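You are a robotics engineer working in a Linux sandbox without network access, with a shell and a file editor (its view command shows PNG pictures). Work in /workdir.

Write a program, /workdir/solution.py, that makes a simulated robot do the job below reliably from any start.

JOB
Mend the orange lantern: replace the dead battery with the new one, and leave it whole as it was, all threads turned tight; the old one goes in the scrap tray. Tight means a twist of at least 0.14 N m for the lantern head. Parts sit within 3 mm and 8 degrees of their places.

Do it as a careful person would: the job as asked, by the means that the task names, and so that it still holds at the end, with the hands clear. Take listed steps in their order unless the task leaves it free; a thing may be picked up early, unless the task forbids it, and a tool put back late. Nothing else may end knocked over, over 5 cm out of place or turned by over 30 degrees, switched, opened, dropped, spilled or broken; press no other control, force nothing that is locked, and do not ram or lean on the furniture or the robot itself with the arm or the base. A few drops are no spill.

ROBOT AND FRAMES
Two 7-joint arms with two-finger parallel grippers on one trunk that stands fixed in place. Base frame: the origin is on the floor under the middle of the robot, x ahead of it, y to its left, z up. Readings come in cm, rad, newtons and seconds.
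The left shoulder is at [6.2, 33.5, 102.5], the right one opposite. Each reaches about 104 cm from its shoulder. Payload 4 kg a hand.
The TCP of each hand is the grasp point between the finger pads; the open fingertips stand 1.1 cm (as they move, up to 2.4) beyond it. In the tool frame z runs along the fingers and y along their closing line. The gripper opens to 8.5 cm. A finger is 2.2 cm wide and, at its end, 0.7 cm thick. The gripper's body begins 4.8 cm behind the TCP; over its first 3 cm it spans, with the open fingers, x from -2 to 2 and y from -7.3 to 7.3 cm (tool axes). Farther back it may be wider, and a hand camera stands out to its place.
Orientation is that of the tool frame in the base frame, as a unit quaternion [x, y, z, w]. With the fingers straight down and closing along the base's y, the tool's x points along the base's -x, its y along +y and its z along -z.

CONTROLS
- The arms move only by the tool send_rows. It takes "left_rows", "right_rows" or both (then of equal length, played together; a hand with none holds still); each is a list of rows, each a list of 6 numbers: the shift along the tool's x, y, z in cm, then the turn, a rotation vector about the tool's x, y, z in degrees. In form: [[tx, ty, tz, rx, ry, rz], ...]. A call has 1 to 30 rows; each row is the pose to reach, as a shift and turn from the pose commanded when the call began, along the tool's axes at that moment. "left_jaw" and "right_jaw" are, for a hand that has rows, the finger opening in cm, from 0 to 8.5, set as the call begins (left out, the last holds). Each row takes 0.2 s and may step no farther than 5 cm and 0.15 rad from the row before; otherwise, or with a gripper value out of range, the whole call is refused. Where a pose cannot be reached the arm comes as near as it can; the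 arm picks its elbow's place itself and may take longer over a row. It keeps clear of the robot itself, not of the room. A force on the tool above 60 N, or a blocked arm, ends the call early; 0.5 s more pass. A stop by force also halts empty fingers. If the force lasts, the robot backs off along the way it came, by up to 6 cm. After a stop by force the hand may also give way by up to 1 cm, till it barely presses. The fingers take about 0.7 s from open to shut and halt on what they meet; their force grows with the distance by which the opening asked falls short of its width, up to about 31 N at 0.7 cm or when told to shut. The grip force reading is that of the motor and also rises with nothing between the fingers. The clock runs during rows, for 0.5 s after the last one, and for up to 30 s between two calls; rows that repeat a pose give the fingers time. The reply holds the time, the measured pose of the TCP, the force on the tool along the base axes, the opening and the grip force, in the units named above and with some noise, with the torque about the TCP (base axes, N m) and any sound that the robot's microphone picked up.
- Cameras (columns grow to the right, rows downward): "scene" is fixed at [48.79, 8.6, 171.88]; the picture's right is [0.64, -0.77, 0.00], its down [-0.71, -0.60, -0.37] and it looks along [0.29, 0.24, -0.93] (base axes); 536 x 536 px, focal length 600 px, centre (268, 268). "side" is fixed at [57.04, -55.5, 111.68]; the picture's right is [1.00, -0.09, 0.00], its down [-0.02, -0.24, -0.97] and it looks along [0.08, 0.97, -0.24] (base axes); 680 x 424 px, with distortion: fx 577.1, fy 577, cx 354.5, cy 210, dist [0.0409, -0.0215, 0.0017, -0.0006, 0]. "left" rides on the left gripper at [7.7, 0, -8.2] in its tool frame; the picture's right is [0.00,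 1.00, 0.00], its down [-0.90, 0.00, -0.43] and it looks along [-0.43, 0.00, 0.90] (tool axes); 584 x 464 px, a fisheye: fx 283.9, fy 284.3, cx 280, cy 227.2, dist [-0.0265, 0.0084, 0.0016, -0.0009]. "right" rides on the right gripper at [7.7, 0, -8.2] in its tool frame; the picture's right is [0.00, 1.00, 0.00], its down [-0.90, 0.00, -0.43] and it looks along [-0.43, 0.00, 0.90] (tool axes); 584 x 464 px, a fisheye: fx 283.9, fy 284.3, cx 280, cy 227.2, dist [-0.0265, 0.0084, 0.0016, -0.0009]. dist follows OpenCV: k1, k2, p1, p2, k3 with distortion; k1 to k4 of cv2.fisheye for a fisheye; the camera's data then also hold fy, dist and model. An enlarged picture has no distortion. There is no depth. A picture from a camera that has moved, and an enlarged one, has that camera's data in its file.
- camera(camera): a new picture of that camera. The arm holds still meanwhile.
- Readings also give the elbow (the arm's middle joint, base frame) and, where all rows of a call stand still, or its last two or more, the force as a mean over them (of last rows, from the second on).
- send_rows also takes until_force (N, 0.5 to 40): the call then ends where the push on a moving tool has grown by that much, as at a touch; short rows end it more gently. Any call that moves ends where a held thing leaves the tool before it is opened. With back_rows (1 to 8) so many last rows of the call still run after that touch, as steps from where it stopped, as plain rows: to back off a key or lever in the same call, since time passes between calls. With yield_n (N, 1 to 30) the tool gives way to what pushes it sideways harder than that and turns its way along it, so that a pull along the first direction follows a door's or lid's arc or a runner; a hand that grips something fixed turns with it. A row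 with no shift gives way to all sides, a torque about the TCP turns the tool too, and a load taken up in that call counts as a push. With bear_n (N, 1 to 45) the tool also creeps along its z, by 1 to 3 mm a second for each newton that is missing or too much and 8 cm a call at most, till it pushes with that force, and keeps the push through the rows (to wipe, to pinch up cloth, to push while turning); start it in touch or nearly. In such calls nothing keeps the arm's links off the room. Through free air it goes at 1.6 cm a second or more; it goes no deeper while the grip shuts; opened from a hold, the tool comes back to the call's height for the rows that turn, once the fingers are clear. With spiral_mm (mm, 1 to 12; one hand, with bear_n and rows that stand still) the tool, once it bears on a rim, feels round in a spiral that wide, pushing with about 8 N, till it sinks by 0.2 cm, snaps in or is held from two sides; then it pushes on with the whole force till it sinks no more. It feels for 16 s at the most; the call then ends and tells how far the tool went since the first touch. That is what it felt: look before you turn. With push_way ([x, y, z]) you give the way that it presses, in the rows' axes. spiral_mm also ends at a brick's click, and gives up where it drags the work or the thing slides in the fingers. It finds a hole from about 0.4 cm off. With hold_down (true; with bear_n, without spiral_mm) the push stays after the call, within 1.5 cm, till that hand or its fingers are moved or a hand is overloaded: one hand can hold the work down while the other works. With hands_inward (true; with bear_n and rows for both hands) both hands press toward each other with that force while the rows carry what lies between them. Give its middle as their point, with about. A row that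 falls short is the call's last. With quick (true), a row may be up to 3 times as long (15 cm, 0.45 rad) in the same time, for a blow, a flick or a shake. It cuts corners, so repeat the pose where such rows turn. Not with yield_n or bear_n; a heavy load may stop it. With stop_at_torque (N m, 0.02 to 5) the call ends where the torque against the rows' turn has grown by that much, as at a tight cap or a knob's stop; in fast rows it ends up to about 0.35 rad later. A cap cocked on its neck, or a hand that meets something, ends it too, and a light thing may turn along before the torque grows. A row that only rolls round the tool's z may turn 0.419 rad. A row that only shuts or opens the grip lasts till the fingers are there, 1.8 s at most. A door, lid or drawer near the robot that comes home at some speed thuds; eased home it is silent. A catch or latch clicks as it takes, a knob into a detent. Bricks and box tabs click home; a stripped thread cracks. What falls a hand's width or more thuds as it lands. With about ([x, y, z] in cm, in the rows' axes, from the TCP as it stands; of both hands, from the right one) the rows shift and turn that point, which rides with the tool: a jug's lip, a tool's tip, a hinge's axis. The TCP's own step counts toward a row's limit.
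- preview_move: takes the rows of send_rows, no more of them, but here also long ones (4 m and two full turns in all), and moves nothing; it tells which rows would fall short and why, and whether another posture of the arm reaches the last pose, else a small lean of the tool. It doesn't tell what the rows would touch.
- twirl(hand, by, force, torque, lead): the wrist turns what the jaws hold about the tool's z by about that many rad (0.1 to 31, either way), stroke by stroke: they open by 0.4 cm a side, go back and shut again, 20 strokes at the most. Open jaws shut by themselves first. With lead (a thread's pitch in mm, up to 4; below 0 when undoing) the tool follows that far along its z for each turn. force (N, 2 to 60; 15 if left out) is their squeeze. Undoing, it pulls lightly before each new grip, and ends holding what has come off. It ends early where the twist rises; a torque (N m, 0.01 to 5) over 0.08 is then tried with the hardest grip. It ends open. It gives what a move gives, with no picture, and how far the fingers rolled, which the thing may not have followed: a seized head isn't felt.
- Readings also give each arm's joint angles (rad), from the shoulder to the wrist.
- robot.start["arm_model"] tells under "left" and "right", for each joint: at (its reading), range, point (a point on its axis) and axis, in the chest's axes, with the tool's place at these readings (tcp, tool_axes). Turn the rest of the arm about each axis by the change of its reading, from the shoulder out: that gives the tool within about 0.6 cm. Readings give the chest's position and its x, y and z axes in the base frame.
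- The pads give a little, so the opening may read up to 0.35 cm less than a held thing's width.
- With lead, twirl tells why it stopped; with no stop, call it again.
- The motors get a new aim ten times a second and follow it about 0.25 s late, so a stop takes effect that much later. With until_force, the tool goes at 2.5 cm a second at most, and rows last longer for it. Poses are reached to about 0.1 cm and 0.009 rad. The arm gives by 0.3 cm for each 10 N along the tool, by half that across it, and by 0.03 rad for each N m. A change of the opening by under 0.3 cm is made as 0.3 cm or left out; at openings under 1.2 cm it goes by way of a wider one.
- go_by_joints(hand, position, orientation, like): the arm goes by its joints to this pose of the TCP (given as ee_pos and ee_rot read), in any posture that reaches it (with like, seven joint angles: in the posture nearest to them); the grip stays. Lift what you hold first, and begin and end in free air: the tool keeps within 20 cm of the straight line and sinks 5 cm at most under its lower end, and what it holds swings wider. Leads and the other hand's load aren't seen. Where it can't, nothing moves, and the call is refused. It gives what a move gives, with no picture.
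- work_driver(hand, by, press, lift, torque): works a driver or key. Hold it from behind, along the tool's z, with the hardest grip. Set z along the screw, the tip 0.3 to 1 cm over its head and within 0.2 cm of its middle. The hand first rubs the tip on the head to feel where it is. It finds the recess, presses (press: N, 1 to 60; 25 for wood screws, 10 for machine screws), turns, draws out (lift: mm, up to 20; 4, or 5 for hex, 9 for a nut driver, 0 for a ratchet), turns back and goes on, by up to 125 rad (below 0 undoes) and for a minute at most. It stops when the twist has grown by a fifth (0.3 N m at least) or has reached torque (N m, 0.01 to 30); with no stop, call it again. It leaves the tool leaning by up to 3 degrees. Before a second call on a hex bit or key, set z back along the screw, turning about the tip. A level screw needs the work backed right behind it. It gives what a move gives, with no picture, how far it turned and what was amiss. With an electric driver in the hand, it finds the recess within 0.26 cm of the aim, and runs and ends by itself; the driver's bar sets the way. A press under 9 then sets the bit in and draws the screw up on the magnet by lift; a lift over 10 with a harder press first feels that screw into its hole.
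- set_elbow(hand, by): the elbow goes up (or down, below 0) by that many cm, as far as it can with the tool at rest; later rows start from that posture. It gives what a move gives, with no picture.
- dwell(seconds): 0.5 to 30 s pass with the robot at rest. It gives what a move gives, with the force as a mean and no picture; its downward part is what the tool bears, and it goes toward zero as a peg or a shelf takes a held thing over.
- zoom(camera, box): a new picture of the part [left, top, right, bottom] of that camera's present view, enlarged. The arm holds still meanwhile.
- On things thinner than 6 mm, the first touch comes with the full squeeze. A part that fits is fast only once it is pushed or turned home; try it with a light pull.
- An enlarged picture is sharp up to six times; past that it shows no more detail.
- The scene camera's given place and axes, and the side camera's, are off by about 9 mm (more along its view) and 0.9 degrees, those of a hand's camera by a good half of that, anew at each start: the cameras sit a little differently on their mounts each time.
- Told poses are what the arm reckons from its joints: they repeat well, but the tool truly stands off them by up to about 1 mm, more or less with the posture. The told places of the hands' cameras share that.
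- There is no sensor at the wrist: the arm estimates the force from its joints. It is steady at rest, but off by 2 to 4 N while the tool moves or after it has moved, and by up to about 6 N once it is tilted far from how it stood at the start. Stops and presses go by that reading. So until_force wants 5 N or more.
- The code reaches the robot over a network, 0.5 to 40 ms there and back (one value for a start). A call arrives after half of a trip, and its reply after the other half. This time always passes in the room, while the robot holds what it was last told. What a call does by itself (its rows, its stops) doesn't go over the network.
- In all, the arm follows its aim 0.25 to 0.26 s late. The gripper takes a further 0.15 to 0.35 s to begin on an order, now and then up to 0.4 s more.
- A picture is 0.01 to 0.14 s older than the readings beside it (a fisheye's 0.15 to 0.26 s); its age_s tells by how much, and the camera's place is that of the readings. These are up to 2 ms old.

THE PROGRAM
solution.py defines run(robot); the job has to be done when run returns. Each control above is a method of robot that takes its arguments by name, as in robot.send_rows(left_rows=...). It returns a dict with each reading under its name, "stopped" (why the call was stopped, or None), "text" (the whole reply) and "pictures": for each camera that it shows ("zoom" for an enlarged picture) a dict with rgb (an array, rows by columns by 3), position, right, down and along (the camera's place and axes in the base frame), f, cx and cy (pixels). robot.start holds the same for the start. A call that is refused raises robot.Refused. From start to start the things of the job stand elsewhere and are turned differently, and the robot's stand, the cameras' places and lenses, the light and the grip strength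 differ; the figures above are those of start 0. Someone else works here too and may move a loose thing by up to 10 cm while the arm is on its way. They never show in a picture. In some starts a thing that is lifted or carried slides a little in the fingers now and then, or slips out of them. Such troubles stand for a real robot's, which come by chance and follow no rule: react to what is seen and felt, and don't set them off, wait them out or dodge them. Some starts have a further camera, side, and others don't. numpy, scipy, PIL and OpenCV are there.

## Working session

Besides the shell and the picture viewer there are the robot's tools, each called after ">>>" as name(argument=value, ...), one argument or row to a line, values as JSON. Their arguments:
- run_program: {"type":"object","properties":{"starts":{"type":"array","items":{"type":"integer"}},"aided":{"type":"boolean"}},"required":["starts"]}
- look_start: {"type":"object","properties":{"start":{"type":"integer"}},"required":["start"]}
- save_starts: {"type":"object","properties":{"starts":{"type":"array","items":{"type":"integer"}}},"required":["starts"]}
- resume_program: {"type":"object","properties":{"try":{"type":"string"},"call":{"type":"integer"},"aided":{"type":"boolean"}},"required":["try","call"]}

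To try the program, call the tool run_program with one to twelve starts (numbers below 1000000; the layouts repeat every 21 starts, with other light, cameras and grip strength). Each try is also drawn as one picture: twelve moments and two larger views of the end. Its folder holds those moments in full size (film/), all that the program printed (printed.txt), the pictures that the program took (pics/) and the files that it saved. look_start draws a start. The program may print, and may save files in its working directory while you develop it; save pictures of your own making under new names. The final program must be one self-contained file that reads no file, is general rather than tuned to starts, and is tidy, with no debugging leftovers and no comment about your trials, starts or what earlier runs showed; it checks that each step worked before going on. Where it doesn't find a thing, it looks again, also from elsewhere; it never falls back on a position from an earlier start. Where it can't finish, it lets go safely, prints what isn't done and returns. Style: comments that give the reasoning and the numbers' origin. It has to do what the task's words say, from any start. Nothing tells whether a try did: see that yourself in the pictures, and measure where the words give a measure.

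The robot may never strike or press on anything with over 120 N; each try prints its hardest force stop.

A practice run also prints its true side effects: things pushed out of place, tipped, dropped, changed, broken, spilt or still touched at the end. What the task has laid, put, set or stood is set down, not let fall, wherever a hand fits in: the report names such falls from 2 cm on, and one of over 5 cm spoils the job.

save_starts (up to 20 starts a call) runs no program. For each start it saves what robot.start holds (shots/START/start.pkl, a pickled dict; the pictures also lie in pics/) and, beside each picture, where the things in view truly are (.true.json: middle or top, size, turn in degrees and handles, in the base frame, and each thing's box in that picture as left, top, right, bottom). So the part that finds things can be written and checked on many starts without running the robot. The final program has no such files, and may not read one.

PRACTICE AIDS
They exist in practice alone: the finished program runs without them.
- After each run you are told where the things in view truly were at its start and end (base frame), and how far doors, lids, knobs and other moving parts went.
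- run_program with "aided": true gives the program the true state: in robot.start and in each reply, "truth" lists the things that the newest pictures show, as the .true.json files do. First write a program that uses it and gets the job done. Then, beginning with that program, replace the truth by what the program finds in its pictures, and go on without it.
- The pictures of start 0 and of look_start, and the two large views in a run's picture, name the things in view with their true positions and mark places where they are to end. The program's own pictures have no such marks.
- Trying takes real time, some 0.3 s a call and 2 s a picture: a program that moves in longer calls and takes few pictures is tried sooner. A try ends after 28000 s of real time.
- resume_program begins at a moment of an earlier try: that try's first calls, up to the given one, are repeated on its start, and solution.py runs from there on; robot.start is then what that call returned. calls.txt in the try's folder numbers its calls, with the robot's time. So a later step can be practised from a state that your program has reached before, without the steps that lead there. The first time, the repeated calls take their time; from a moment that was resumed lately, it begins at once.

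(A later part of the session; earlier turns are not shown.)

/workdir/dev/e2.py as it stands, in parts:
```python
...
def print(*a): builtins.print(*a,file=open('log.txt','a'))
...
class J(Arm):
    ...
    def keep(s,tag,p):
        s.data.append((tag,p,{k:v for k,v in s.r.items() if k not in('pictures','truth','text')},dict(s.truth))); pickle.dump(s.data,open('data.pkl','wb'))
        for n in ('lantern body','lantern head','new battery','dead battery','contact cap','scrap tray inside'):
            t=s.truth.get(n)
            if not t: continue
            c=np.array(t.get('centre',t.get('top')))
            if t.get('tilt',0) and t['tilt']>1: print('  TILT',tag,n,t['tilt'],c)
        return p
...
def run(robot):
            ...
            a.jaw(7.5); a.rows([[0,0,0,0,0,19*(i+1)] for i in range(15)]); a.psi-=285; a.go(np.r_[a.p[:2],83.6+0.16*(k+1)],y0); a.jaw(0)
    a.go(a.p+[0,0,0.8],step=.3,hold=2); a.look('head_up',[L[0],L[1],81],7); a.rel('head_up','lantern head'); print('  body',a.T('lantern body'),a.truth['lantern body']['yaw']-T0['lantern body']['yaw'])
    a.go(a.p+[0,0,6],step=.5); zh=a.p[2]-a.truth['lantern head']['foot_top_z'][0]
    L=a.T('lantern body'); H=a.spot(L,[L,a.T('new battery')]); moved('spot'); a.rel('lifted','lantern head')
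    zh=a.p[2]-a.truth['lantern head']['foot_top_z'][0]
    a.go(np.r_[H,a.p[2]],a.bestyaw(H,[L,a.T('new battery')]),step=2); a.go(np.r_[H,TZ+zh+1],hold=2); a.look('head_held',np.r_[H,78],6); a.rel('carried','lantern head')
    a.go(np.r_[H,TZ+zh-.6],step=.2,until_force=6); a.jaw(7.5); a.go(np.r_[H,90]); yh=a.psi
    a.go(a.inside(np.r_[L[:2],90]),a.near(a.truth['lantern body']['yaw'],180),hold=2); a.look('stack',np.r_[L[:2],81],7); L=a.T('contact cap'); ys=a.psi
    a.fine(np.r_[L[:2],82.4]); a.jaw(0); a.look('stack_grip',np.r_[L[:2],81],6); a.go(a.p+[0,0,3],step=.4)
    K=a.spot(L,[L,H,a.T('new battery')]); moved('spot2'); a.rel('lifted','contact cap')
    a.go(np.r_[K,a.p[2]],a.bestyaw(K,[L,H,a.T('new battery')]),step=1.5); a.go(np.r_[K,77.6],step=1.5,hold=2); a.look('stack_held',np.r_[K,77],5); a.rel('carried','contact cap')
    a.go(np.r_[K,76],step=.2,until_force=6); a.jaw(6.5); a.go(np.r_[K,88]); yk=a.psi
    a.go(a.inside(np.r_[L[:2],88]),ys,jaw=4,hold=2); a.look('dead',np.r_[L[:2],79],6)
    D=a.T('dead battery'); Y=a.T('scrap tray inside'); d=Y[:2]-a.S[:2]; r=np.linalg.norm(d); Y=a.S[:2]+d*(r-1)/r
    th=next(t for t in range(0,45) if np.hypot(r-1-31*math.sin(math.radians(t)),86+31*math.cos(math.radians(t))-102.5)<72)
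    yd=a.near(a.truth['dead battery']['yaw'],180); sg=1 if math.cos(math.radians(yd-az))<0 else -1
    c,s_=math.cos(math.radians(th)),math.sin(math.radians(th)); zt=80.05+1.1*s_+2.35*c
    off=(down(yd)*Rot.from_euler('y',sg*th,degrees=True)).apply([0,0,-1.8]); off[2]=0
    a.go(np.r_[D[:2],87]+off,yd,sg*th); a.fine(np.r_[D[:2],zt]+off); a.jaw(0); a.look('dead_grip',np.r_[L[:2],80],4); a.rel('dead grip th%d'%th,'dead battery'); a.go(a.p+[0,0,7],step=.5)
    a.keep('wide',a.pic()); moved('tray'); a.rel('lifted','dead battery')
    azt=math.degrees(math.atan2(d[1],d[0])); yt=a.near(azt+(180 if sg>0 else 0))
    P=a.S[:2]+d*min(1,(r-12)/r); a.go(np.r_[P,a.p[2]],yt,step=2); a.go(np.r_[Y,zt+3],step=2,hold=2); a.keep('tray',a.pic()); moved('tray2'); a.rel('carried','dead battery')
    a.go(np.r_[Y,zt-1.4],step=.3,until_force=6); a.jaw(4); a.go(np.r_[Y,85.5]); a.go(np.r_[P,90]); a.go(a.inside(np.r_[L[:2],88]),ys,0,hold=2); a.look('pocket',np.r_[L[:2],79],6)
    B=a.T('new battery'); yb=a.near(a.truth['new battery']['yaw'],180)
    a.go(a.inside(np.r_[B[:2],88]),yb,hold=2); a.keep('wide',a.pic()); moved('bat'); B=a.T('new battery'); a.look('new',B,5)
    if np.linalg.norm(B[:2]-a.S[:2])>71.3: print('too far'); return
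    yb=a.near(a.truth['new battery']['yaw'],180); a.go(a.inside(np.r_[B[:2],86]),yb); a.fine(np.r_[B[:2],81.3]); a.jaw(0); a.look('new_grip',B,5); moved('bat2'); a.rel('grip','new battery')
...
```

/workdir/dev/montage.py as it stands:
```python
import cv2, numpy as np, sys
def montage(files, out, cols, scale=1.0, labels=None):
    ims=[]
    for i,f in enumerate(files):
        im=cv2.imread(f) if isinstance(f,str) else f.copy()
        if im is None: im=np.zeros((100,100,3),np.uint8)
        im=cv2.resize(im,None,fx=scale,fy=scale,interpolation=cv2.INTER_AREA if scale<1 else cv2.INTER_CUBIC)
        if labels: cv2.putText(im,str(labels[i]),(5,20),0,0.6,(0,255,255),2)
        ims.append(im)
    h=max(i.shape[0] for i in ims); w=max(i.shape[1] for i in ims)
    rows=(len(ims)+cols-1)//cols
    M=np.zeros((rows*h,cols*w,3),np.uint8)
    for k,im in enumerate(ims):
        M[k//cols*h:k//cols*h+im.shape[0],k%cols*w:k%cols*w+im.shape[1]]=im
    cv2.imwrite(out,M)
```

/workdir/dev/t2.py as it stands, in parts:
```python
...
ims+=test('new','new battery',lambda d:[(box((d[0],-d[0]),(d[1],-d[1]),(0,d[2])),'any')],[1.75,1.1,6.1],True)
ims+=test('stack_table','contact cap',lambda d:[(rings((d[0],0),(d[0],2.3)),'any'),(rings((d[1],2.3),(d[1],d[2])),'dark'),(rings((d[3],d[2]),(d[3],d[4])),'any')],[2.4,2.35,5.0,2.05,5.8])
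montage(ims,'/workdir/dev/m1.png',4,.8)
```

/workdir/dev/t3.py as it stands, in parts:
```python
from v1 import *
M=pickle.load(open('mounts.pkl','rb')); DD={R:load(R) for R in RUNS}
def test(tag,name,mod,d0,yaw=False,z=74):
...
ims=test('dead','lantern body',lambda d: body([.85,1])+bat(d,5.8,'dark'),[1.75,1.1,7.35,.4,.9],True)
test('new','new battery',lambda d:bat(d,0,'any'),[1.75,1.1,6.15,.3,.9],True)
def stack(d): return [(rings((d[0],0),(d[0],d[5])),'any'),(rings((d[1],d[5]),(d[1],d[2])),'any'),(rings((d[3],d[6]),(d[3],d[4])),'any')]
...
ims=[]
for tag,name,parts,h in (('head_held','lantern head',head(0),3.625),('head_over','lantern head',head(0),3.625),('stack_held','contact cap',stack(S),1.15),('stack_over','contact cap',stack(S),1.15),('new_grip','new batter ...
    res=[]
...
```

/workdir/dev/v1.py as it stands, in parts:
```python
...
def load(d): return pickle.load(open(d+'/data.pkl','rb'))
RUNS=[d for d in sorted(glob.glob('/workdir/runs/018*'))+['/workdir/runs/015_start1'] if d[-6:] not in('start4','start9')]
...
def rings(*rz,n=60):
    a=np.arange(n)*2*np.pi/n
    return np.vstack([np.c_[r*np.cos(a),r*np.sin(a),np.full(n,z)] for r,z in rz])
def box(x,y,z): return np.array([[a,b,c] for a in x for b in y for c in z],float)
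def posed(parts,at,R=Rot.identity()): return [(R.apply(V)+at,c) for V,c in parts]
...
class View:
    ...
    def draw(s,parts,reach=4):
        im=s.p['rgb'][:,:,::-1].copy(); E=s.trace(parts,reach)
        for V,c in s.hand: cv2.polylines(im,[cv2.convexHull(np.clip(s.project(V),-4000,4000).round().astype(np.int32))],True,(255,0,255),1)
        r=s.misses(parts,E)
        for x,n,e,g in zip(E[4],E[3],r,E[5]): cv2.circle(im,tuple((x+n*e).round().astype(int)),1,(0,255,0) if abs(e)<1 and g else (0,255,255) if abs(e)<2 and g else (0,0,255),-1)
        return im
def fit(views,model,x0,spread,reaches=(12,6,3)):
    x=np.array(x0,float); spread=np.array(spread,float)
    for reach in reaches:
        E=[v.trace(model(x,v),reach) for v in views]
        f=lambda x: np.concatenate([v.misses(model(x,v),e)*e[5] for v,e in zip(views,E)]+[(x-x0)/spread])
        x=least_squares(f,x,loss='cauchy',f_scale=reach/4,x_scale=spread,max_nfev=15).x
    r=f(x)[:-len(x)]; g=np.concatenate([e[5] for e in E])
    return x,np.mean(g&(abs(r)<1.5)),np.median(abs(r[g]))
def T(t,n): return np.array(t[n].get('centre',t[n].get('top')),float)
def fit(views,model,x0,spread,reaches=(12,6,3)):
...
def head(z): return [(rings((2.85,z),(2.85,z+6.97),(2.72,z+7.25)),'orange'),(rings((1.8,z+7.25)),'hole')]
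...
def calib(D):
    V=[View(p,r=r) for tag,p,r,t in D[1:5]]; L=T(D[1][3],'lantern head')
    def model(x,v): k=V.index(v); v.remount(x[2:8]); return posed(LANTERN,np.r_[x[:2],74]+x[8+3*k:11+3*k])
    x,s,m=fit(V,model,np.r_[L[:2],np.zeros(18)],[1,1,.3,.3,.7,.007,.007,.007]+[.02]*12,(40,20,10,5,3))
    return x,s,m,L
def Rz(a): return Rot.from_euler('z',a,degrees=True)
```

View /workdir/dev/m1.png

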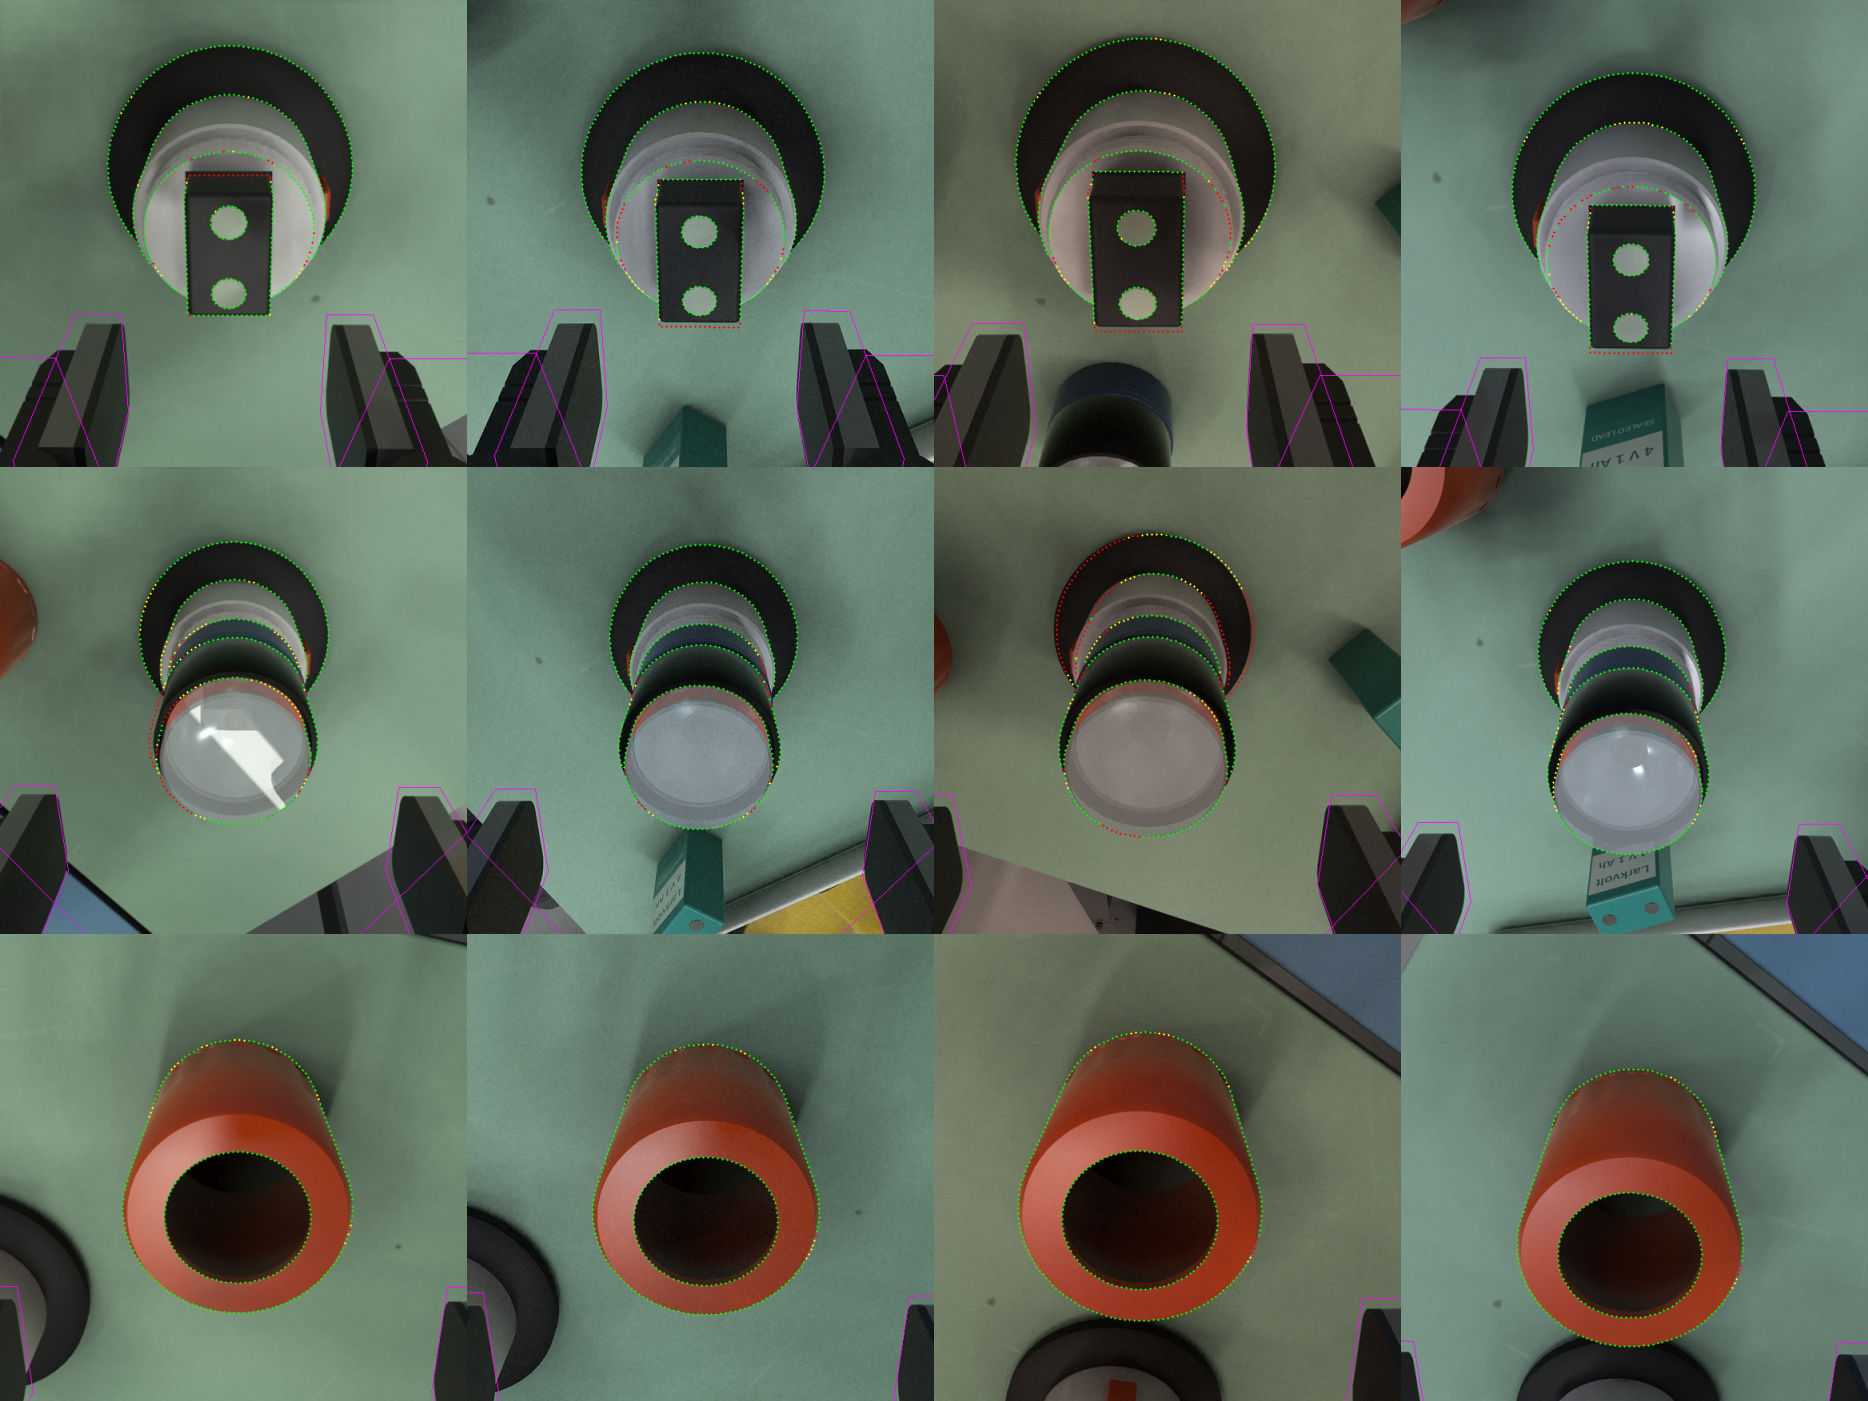

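View /workdir/dev/m2.png

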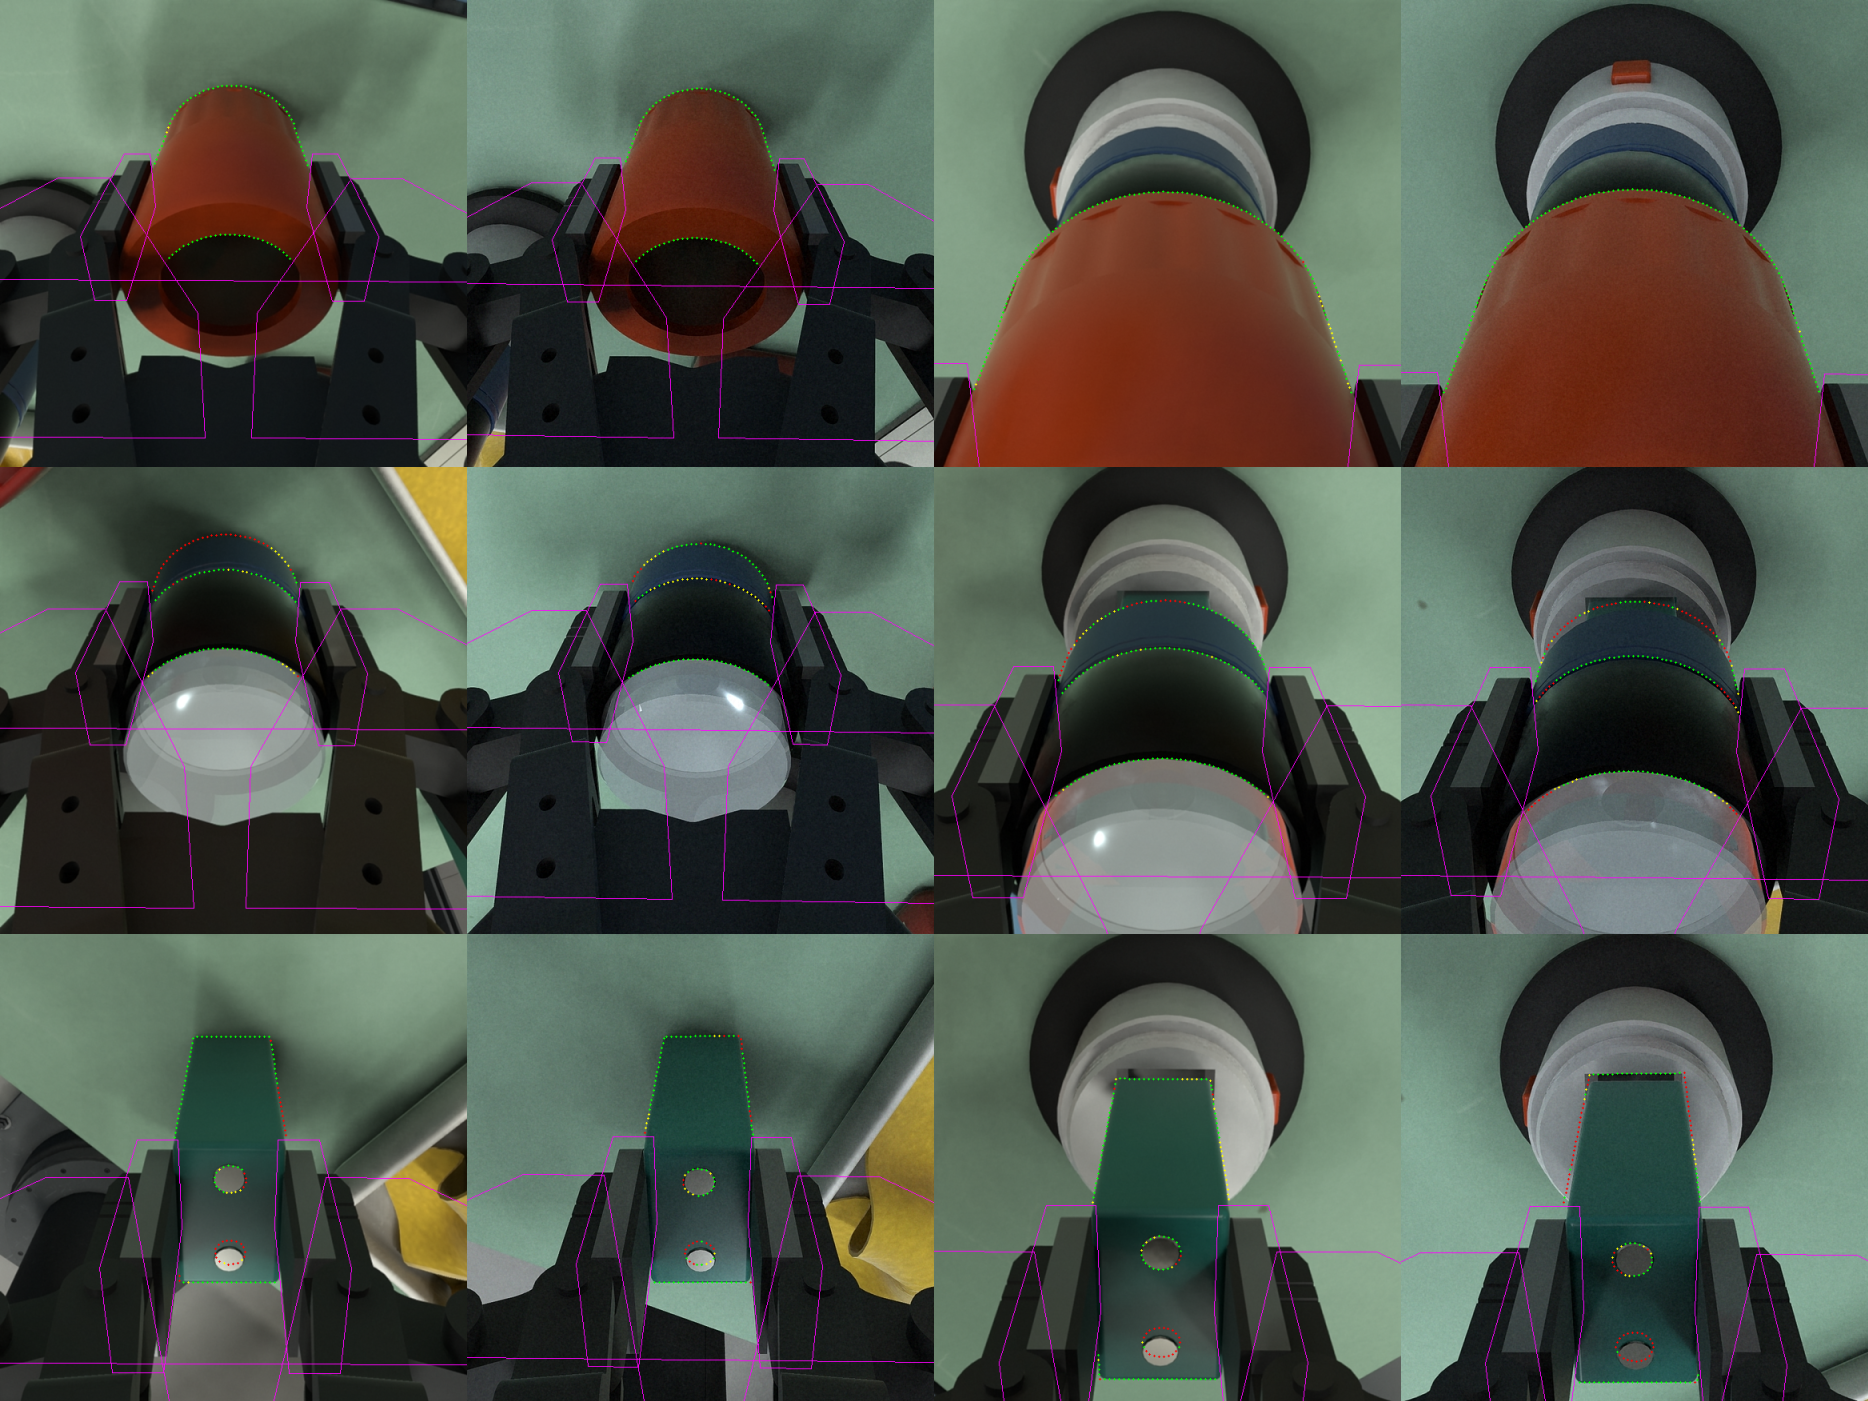

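```bash
cd /workdir/dev; cat >> v1.py <<'E'
def fingers(gap):
    phi=math.asin((gap/2-.59)/5.715); tip=2.4-5.715*(1-math.cos(phi)); g=gap/2
    out=[(box((-2,2),(-7.3,7.3),(-7,-5.4)),None)]
    for s in (1,-1):
        out+=[(box((-1.1,1.1),(s*g,s*(g+.8)),(tip-.1,tip-3.9)),None),(box((-1.4,1.4),(s*(g+.7),s*(g+2.2)),(tip-2.4,tip-5)),None),
              (np.vstack([box((-1.5,1.5),(s*(g+.2),s*(g+3.5)),(tip-4.6,)),box((-2,2),(s*1.6,s*7.3),(-5.4,))]),None)]
    return out
E
cat > t4.py <<'E'
from v1 import *
M=pickle.load(open('mounts.pkl','rb')); DD={R:load(R) for R in RUNS}
D0=Rot.from_quat([0,1,0,0]); piv=np.array([0,0,1.5])
def test(tags,mod,d0):
    ims=[]; out=[]; ss=[]
    for R in RUNS:
        V=[];P=[]
        for tag,name,h in tags:
            _,p,r,t=[e for e in DD[R] if e[0]==tag][0]; V.append(View(p,M[R],r)); c=T(t,name); P.append([c[0],c[1],c[2]-h if h>0 else -h,t[name]['yaw']])
        n=4*len(V)
        def model(x,v): k=V.index(v); return posed(mod(x[n:]),x[4*k:4*k+3],Rz(x[4*k+3]))
        x,s,m=fit(V,model,np.r_[np.ravel(P),d0],[.2,.2,.02,1]*len(V)+[.1]*len(d0),(10,5,3,3))
        if R in RUNS[:4:3]: ims+=[v.draw(model(x,v)) for v in V]
        out.append(x[n:]); ss.append(s)
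    print(tags[0],np.median(out,0),np.std(out,0),np.round(ss,2)); return ims,np.median(out,0)
def bat(d,z,c): return [(box((d[0],-d[0]),(d[1],-d[1]),(z,d[2])),c)]+[(rings((d[3],d[5]-.1),(d[3],d[5]),n=24)+[s*d[4],0,0],'any') for s in(1,-1)]
def stack(d): return [(rings((d[0],0),(d[0],d[5])),'any'),(rings((d[1],d[5]),(d[1],d[2])),'any'),(rings((d[7],d[6]),(d[3],d[4])),'any')]
ims,B=test([('new','new battery',-74),('new_grip','new battery',-74)],lambda d:bat(d,0,'any'),[1.74,1.09,6.0,.3,1,6.2])
i2,_=test([('dead','dead battery',-75.2),('dead_grip','dead battery',-75.2)],lambda d:bat(d,4.6,'dark'),[1.74,1.09,6.0,.45,1,6.2]); ims+=i2
i2,S=test([('stack_table','contact cap',-74),('stack_grip','contact cap',-79.8)],stack,[2.4,2.35,5.0,2.05,5.9,2.2,5,2.1]); ims+=i2
montage(ims,'/workdir/dev/m1.png',4,.8)
for tag,name,parts,h in (('head_held','lantern head',head(0),3.625),('stack_grip','contact cap',stack(S),1.15),('stack_held','contact cap',stack(S),1.15),('stack_over','contact cap',stack(S),1.15),('new_grip','new battery',bat(B,0,'any'),3.1),('new_over','new battery',bat(B,0,'any'),3.1)):
    res=[]
    for R in RUNS:
        _,p,r,t=[e for e in DD[R] if e[0]==tag][0]; v=View(p,M[R],r); c=T(t,name)-[0,0,h]; o=v.R.inv().apply(c-v.tcp)
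        model=lambda x,v: posed(parts,v.tcp+v.R.apply(piv+Rot.from_euler('y',x[3],degrees=True).apply(x[:3]-piv)),v.R*Rot.from_euler('yz',x[3:],degrees=True)*D0)
        x,s,m=fit([v],model,np.r_[0,0,o[2],0,0],[.5,.1,.5,5,1],(20,10,5,3)); res.append(np.r_[x[:2],x[2]-o[2],x[3:],s])
    print(tag,np.mean(res,0),np.std(res,0))
E
time python t4.py
```

```text
('new', 'new battery', -74) [1.734 1.087 6.132 0.287 1.004 6.276] [0.014 0.008 0.02  0.01  0.003 0.03 ] [0.82 0.85 0.86 0.82 0.81 0.83 0.84 0.89 0.72 0.84 0.83]
('dead', 'dead battery', -75.2) [1.819 1.102 6.005 0.432 1.008 6.293] [0.009 0.003 0.021 0.003 0.003 0.015] [0.89 0.92 0.89 0.87 0.95 0.86 0.91 0.9  0.9  0.86 0.88]
('stack_table', 'contact cap', -74) [2.377 2.33  5.071 2.036 5.899 2.122 4.948 2.07 ] [0.036 0.011 0.03  0.015 0.037 0.044 0.035 0.028] [0.92 0.84 0.9  0.91 0.7  0.51 0.88 0.89 0.9  0.94 0.8 ]
head_held [-0.167 -0.019 -0.039  0.08   0.004  0.866] [0.062 0.033 0.027 0.177 0.053 0.02 ]
stack_grip [ 0.06  -0.014 -0.06  -0.266  0.005  0.854] [0.058 0.048 0.104 0.513 0.039 0.077]
stack_held [ 0.059 -0.004 -0.051 -0.139 -0.005  0.765] [0.058 0.053 0.105 0.492 0.044 0.056]
stack_over [ 0.154 -0.007 -0.322 -1.602 -0.108  0.852] [0.104 0.035 0.174 0.888 0.139 0.074]
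new_grip [-0.051 -0.006  0.021  0.127 -0.164  0.832] [0.044 0.036 0.038 0.19  0.38  0.04 ]
new_over [-0.022  0.012  0.043  1.155 -0.115  0.758] [0.071 0.04  0.082 1.405 0.376 0.083]
real	0m2.426s
user	0m2.279s
sys	0m0.318s
```

View /workdir/dev/m1.png

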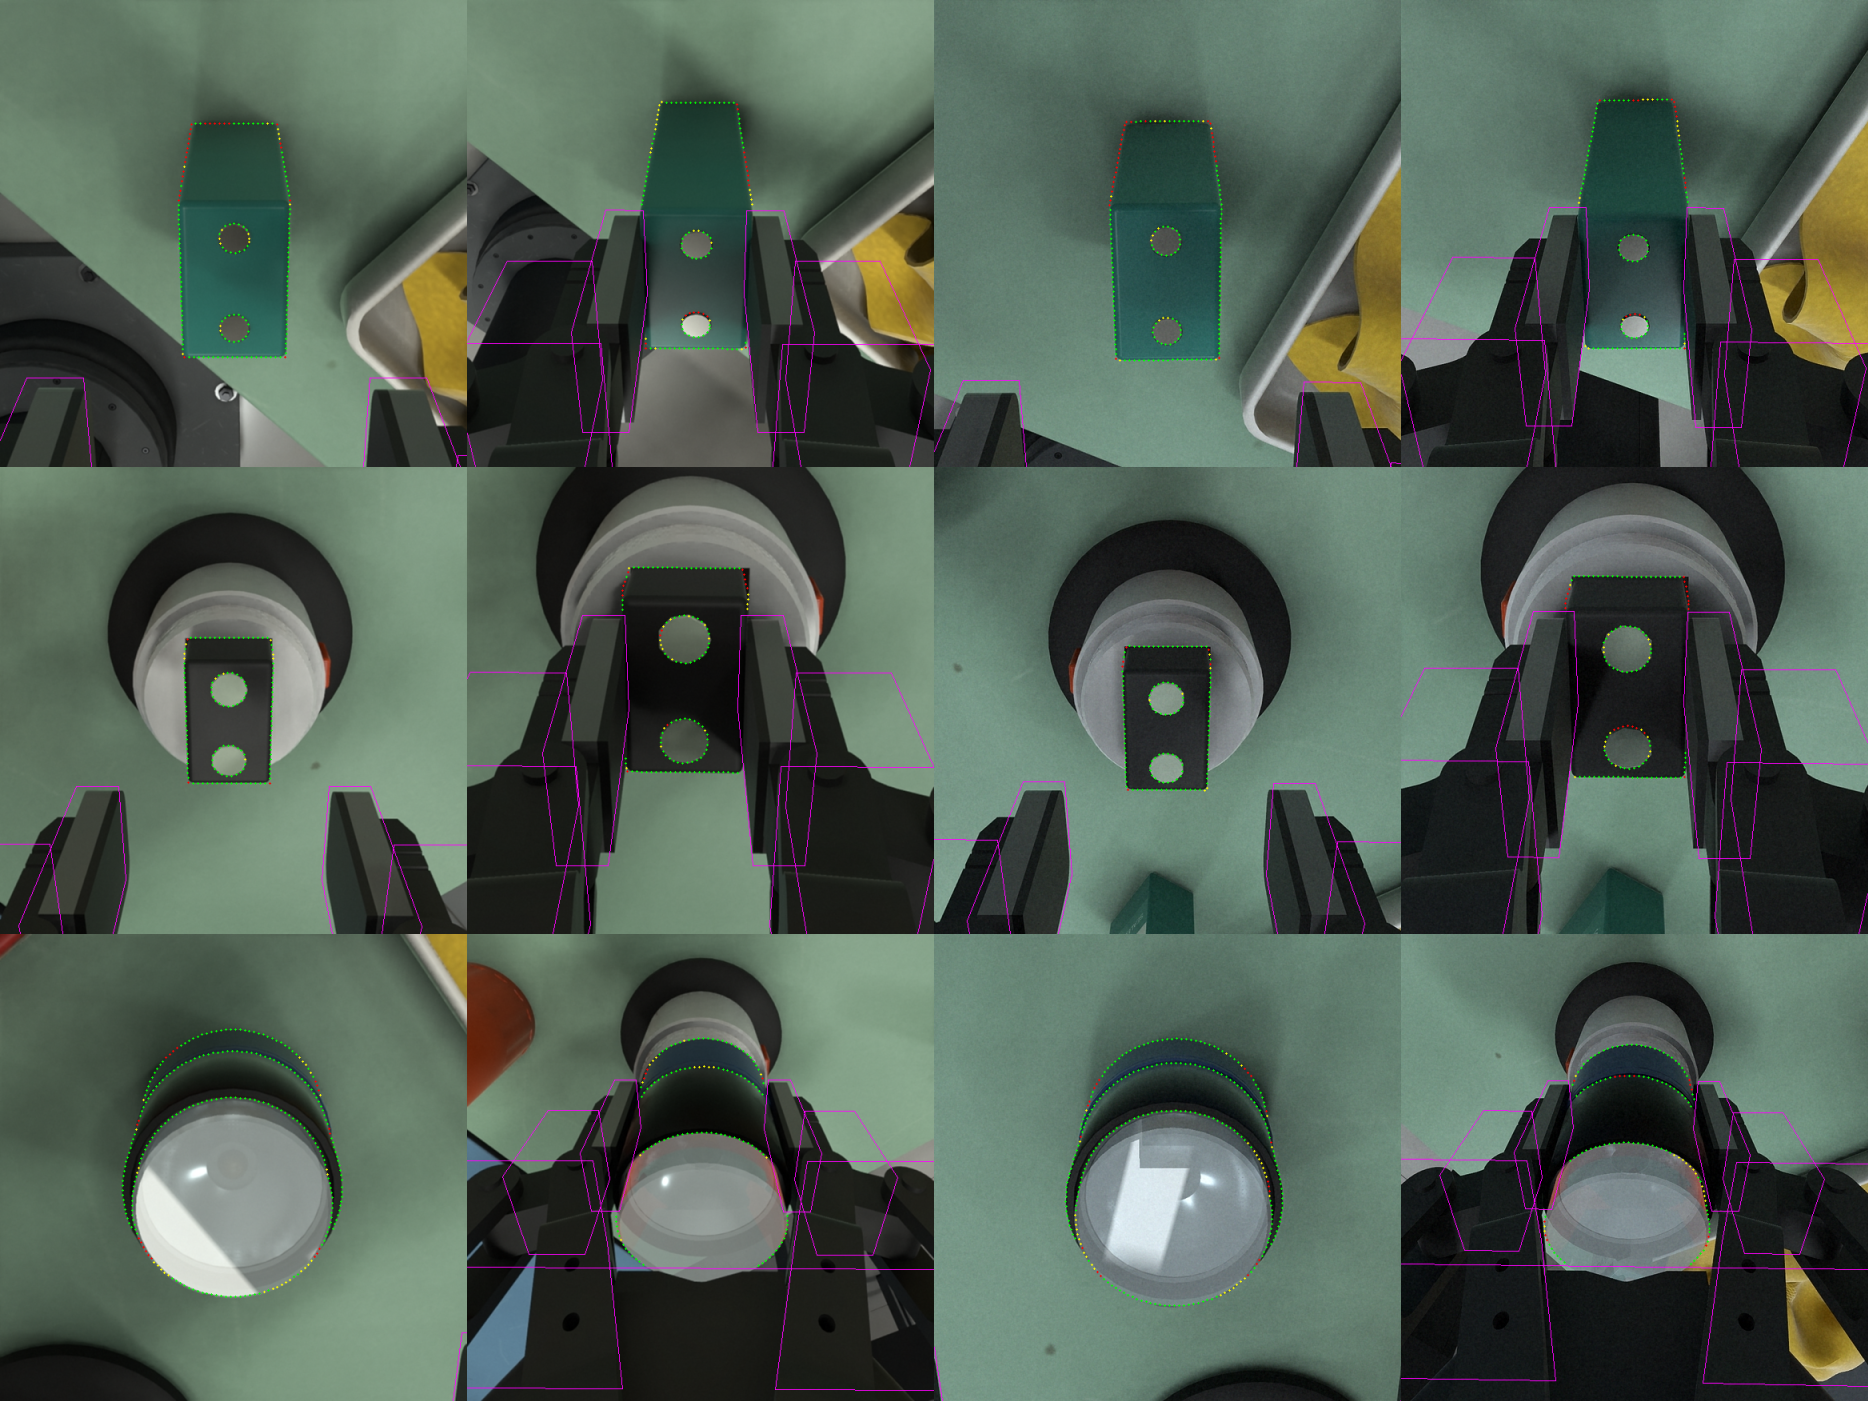

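```bash
cd /workdir; python - <<'E'
import pickle,json,numpy as np
s=pickle.load(open('shots/4/start.pkl','rb'))
print([k for k in s]); print(json.dumps(s['arm_model']['right'])[:1500])
for i in range(20):
    s=pickle.load(open(f'shots/{i}/start.pkl','rb')); T={t['name']:t for t in json.load(open(f'shots/{i}/pics/000_scene.true.json'))['things']}
    L=np.array(T['lantern body']['centre'][:2]); B=np.array(T['new battery']['centre'][:2]); Y=np.array(T['scrap tray inside']['top'][:2]); S=np.array([6,33 if L[1]>0 else -33])
    print(i,L,T['lantern body']['yaw'],B,T['new battery']['yaw'],Y,T['scrap tray inside']['yaw'],[round(float(np.linalg.norm(p-S)),1) for p in (L,B,Y)],np.round(s['left_ee_pos']),np.round(s['right_ee_pos']))
E
grep -h "spot\|tight\|body" runs/018_start{11,2,8,15}/log.txt | cut -c1-130
```

```text
['stopped', 'text', 'time', 'left_ee_pos', 'left_ee_rot', 'left_force', 'left_torque', 'left_finger_gap', 'left_grasp_force', 'left_joint angles', 'left_elbow', 'right_ee_pos', 'right_ee_rot', 'right_force', 'right_torque', 'right_finger_gap', 'right_grasp_force', 'right_joint angles', 'right_elbow', 'chest position', 'chest axes', 'pictures', 'arm_model']
{"at": [0.05725, 0.48415, 0.72292, 1.43082, -0.32184, 1.34565, -2.46179], "range": [[-3.05433, 3.05433], [-2.19911, 2.19911], [-3.05433, 3.05433], [0.03491, 2.53073], [-3.05433, 3.05433], [-2.04204, 2.04204], [-3.05433, 3.05433]], "point": [[6.0, -33.0, -12.84], [6.03, -33.54, 0.0], [15.84, -33.61, 18.62], [25.96, -32.55, 37.04], [42.12, -44.83, 32.22], [50.16, -51.3, 29.86], [50.19, -51.29, 13.12]], "axis": [[0.0, 0.0, 1.0], [-0.0572, 0.9984, 0.0], [-0.4647, -0.0266, -0.8851], [0.5417, 0.7821, -0.3079], [-0.7584, 0.6127, 0.2222], [0.6285, 0.7778, 0.0005], [-0.0012, 0.0003, 1.0]], "slides": [false, false, false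, false, false, false, false], "tcp": [50.21, -51.3, -1.09], "tool_axes": [[-1.0, -0.0002, -0.0012], [-0.0002, 1.0, -0.0003], [0.0012, -0.0003, -1.0]]}
0 [68.7 36.7] -90.0 [59.9 41.2] -86.0 [81.2 21. ] -90.0 [62.8, 54.5, 76.2] [ 40.  48. 109.] [ 38.   0. 104.]
1 [64.9 28.5] -155.0 [52.9 34.6] 106.0 [81.2 21. ] -90.0 [59.1, 46.9, 76.2] [ 46.  56. 106.] [ 38.  -2. 103.]
2 [65.1 32.5] -155.0 [75.6 39. ] 88.0 [81.2 26. ] -90.0 [59.1, 69.9, 75.5] [ 45.  60. 106.] [ 38.   1. 104.]
3 [68.8 33.3] -158.0 [71.4 23.7] -112.0 [86.2 21. ] -90.0 [62.8, 66.1, 81.1] [ 52.  54. 100.] [ 38.  -2. 101.]
4 [ 66.8 -22.3] -136.0 [ 76.9 -26.5] 2.0 [ 69.7 -39.8] 163.0 [61.7, 71.2, 64.1] [ 38.   1. 100.] [ 50. -51. 101.]
5 [62.1 30.5] -71.0 [70.7 33.7] -110.0 [81.2 21. ] -90.0 [56.2, 64.7, 76.2] [ 50.  53. 100.] [ 38.  -2. 104.]
6 [72.2 30.5] -117.0 [85.4 38.4] -40.0 [86.2 26. ] -90.0 [66.2, 79.6, 80.5] [ 51.  44. 108.] [ 38.   2. 101.]
7 [62.  33.9] -118.0 [52.2 37.8] 175.0 [81.2 21. ] -90.0 [56.0, 46.4, 76.2] [ 41.  56. 110.] [ 37.   5. 108.]
8 [64.4 38.1] -104.0 [62.8 28.4] 11.0 [81.2 26. ] -90.0 [58.6, 57.0, 75.5] [ 43.  55. 110.] [ 37.   4. 104.]
9 [ 69.3 -24.6] 176.0 [ 76.  -37.5] -42.0 [ 68.7 -46.1] -135.0 [63.9, 70.1, 64.1] [ 38.  -2. 101.] [ 48. -58. 100.]
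10 [63.8 34. ] -41.0 [53.5 21.4] 44.0 [81.2 21. ] -90.0 [57.8, 48.9, 76.2] [ 46.  60. 108.] [ 37.   4. 109.]
11 [74.7 28.4] -97.0 [62.  27.2] 127.0 [86.2 21. ] -90.0 [68.9, 56.3, 81.1] [ 45.  41. 109.] [ 38.  -1. 109.]
12 [ 74.5 -16.5] -76.0 [64.5 -8.8] 162.0 [ 79.3 -35.5] -135.0 [70.5, 63.3, 73.3] [ 53.  12. 100.] [ 48. -41.  99.]
13 [61.4 31.8] -59.0 [58.4 22.3] 130.0 [81.2 21. ] -90.0 [55.4, 53.5, 76.2] [ 49.  57. 102.] [ 37.   4. 109.]
14 [64.8 31.7] -123.0 [57.8 21.6] 26.0 [81.2 21. ] -90.0 [58.8, 53.0, 76.2] [ 47.  42. 110.] [ 38.  -1. 103.]
15 [74.6 43.4] -53.0 [70.2 32.5] -127.0 [91.2 26. ] -90.0 [69.4, 64.2, 85.5] [ 42.  53. 110.] [ 38.   2. 109.]
16 [62.4 34.5] -108.0 [71.2 34.1] 54.0 [81.2 21. ] -90.0 [56.4, 65.2, 76.2] [ 39.  49. 110.] [ 37.   4. 106.]
17 [68.7 36.3] -104.0 [61.  27.7] 99.0 [81.2 21. ] -90.0 [62.8, 55.3, 76.2] [ 47.  52. 107.] [ 37.   4. 107.]
18 [59.9 34.2] -124.0 [71.9 30.2] 169.0 [81.2 21. ] -90.0 [53.9, 66.0, 76.2] [ 41.  49. 110.] [ 38.   1. 110.]
19 [67.2 45.4] -85.0 [59.7 32.5] -63.0 [71.2 31.8] -92.0 [62.4, 53.7, 65.2] [ 44.  46. 110.] [ 38.   0. 101.]
  body [74.8 28.5 77. ] 2.0
  spot 72.5 40.5 6.6
  spot 59.5 39.0 6.1
  tight 0.11 20.6 1.0 [74.9 28.4 82.5]
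  tight 0.16 19.9 1.0 [75.  28.4 82.5]
  tight 0.24 20.4 0.0 [75.  28.4 82.5]
  body [65.2 32.5 76.9] 2.0
  spot 64.5 44.5 6.6
  spot 54.0 47.5 5.4
  tight 0.44 17.0 3.0 [65.2 32.7 82.5]
  tight 0.43 16.1 3.0 [65.2 32.7 82.5]
  tight 0.6 15.1 -1.0 [65.3 32.7 82.5]
  body [64.5 38.1 76.9] 4.0
  spot 58.0 48.0 6.4
  spot 71.0 48.0 6.6
  tight 0.32 17.6 2.0 [64.7 38.3 82.5]
  tight 0.38 14.8 2.0 [64.7 38.3 82.5]
  tight 0.46 14.2 -1.0 [64.7 38.2 82.5]
  body [74.8 43.3 76.9] 2.0
  spot 65.0 48.5 5.7
  spot 62.5 39.0 4.4
  tight 0.43 18.4 -4.0 [75.  43.2 82.5]
  tight 0.53 17.7 -10.0 [75.2 43.3 82.5]
  tight 0.54 17.8 -15.0 [75.3 43.3 82.5]
```

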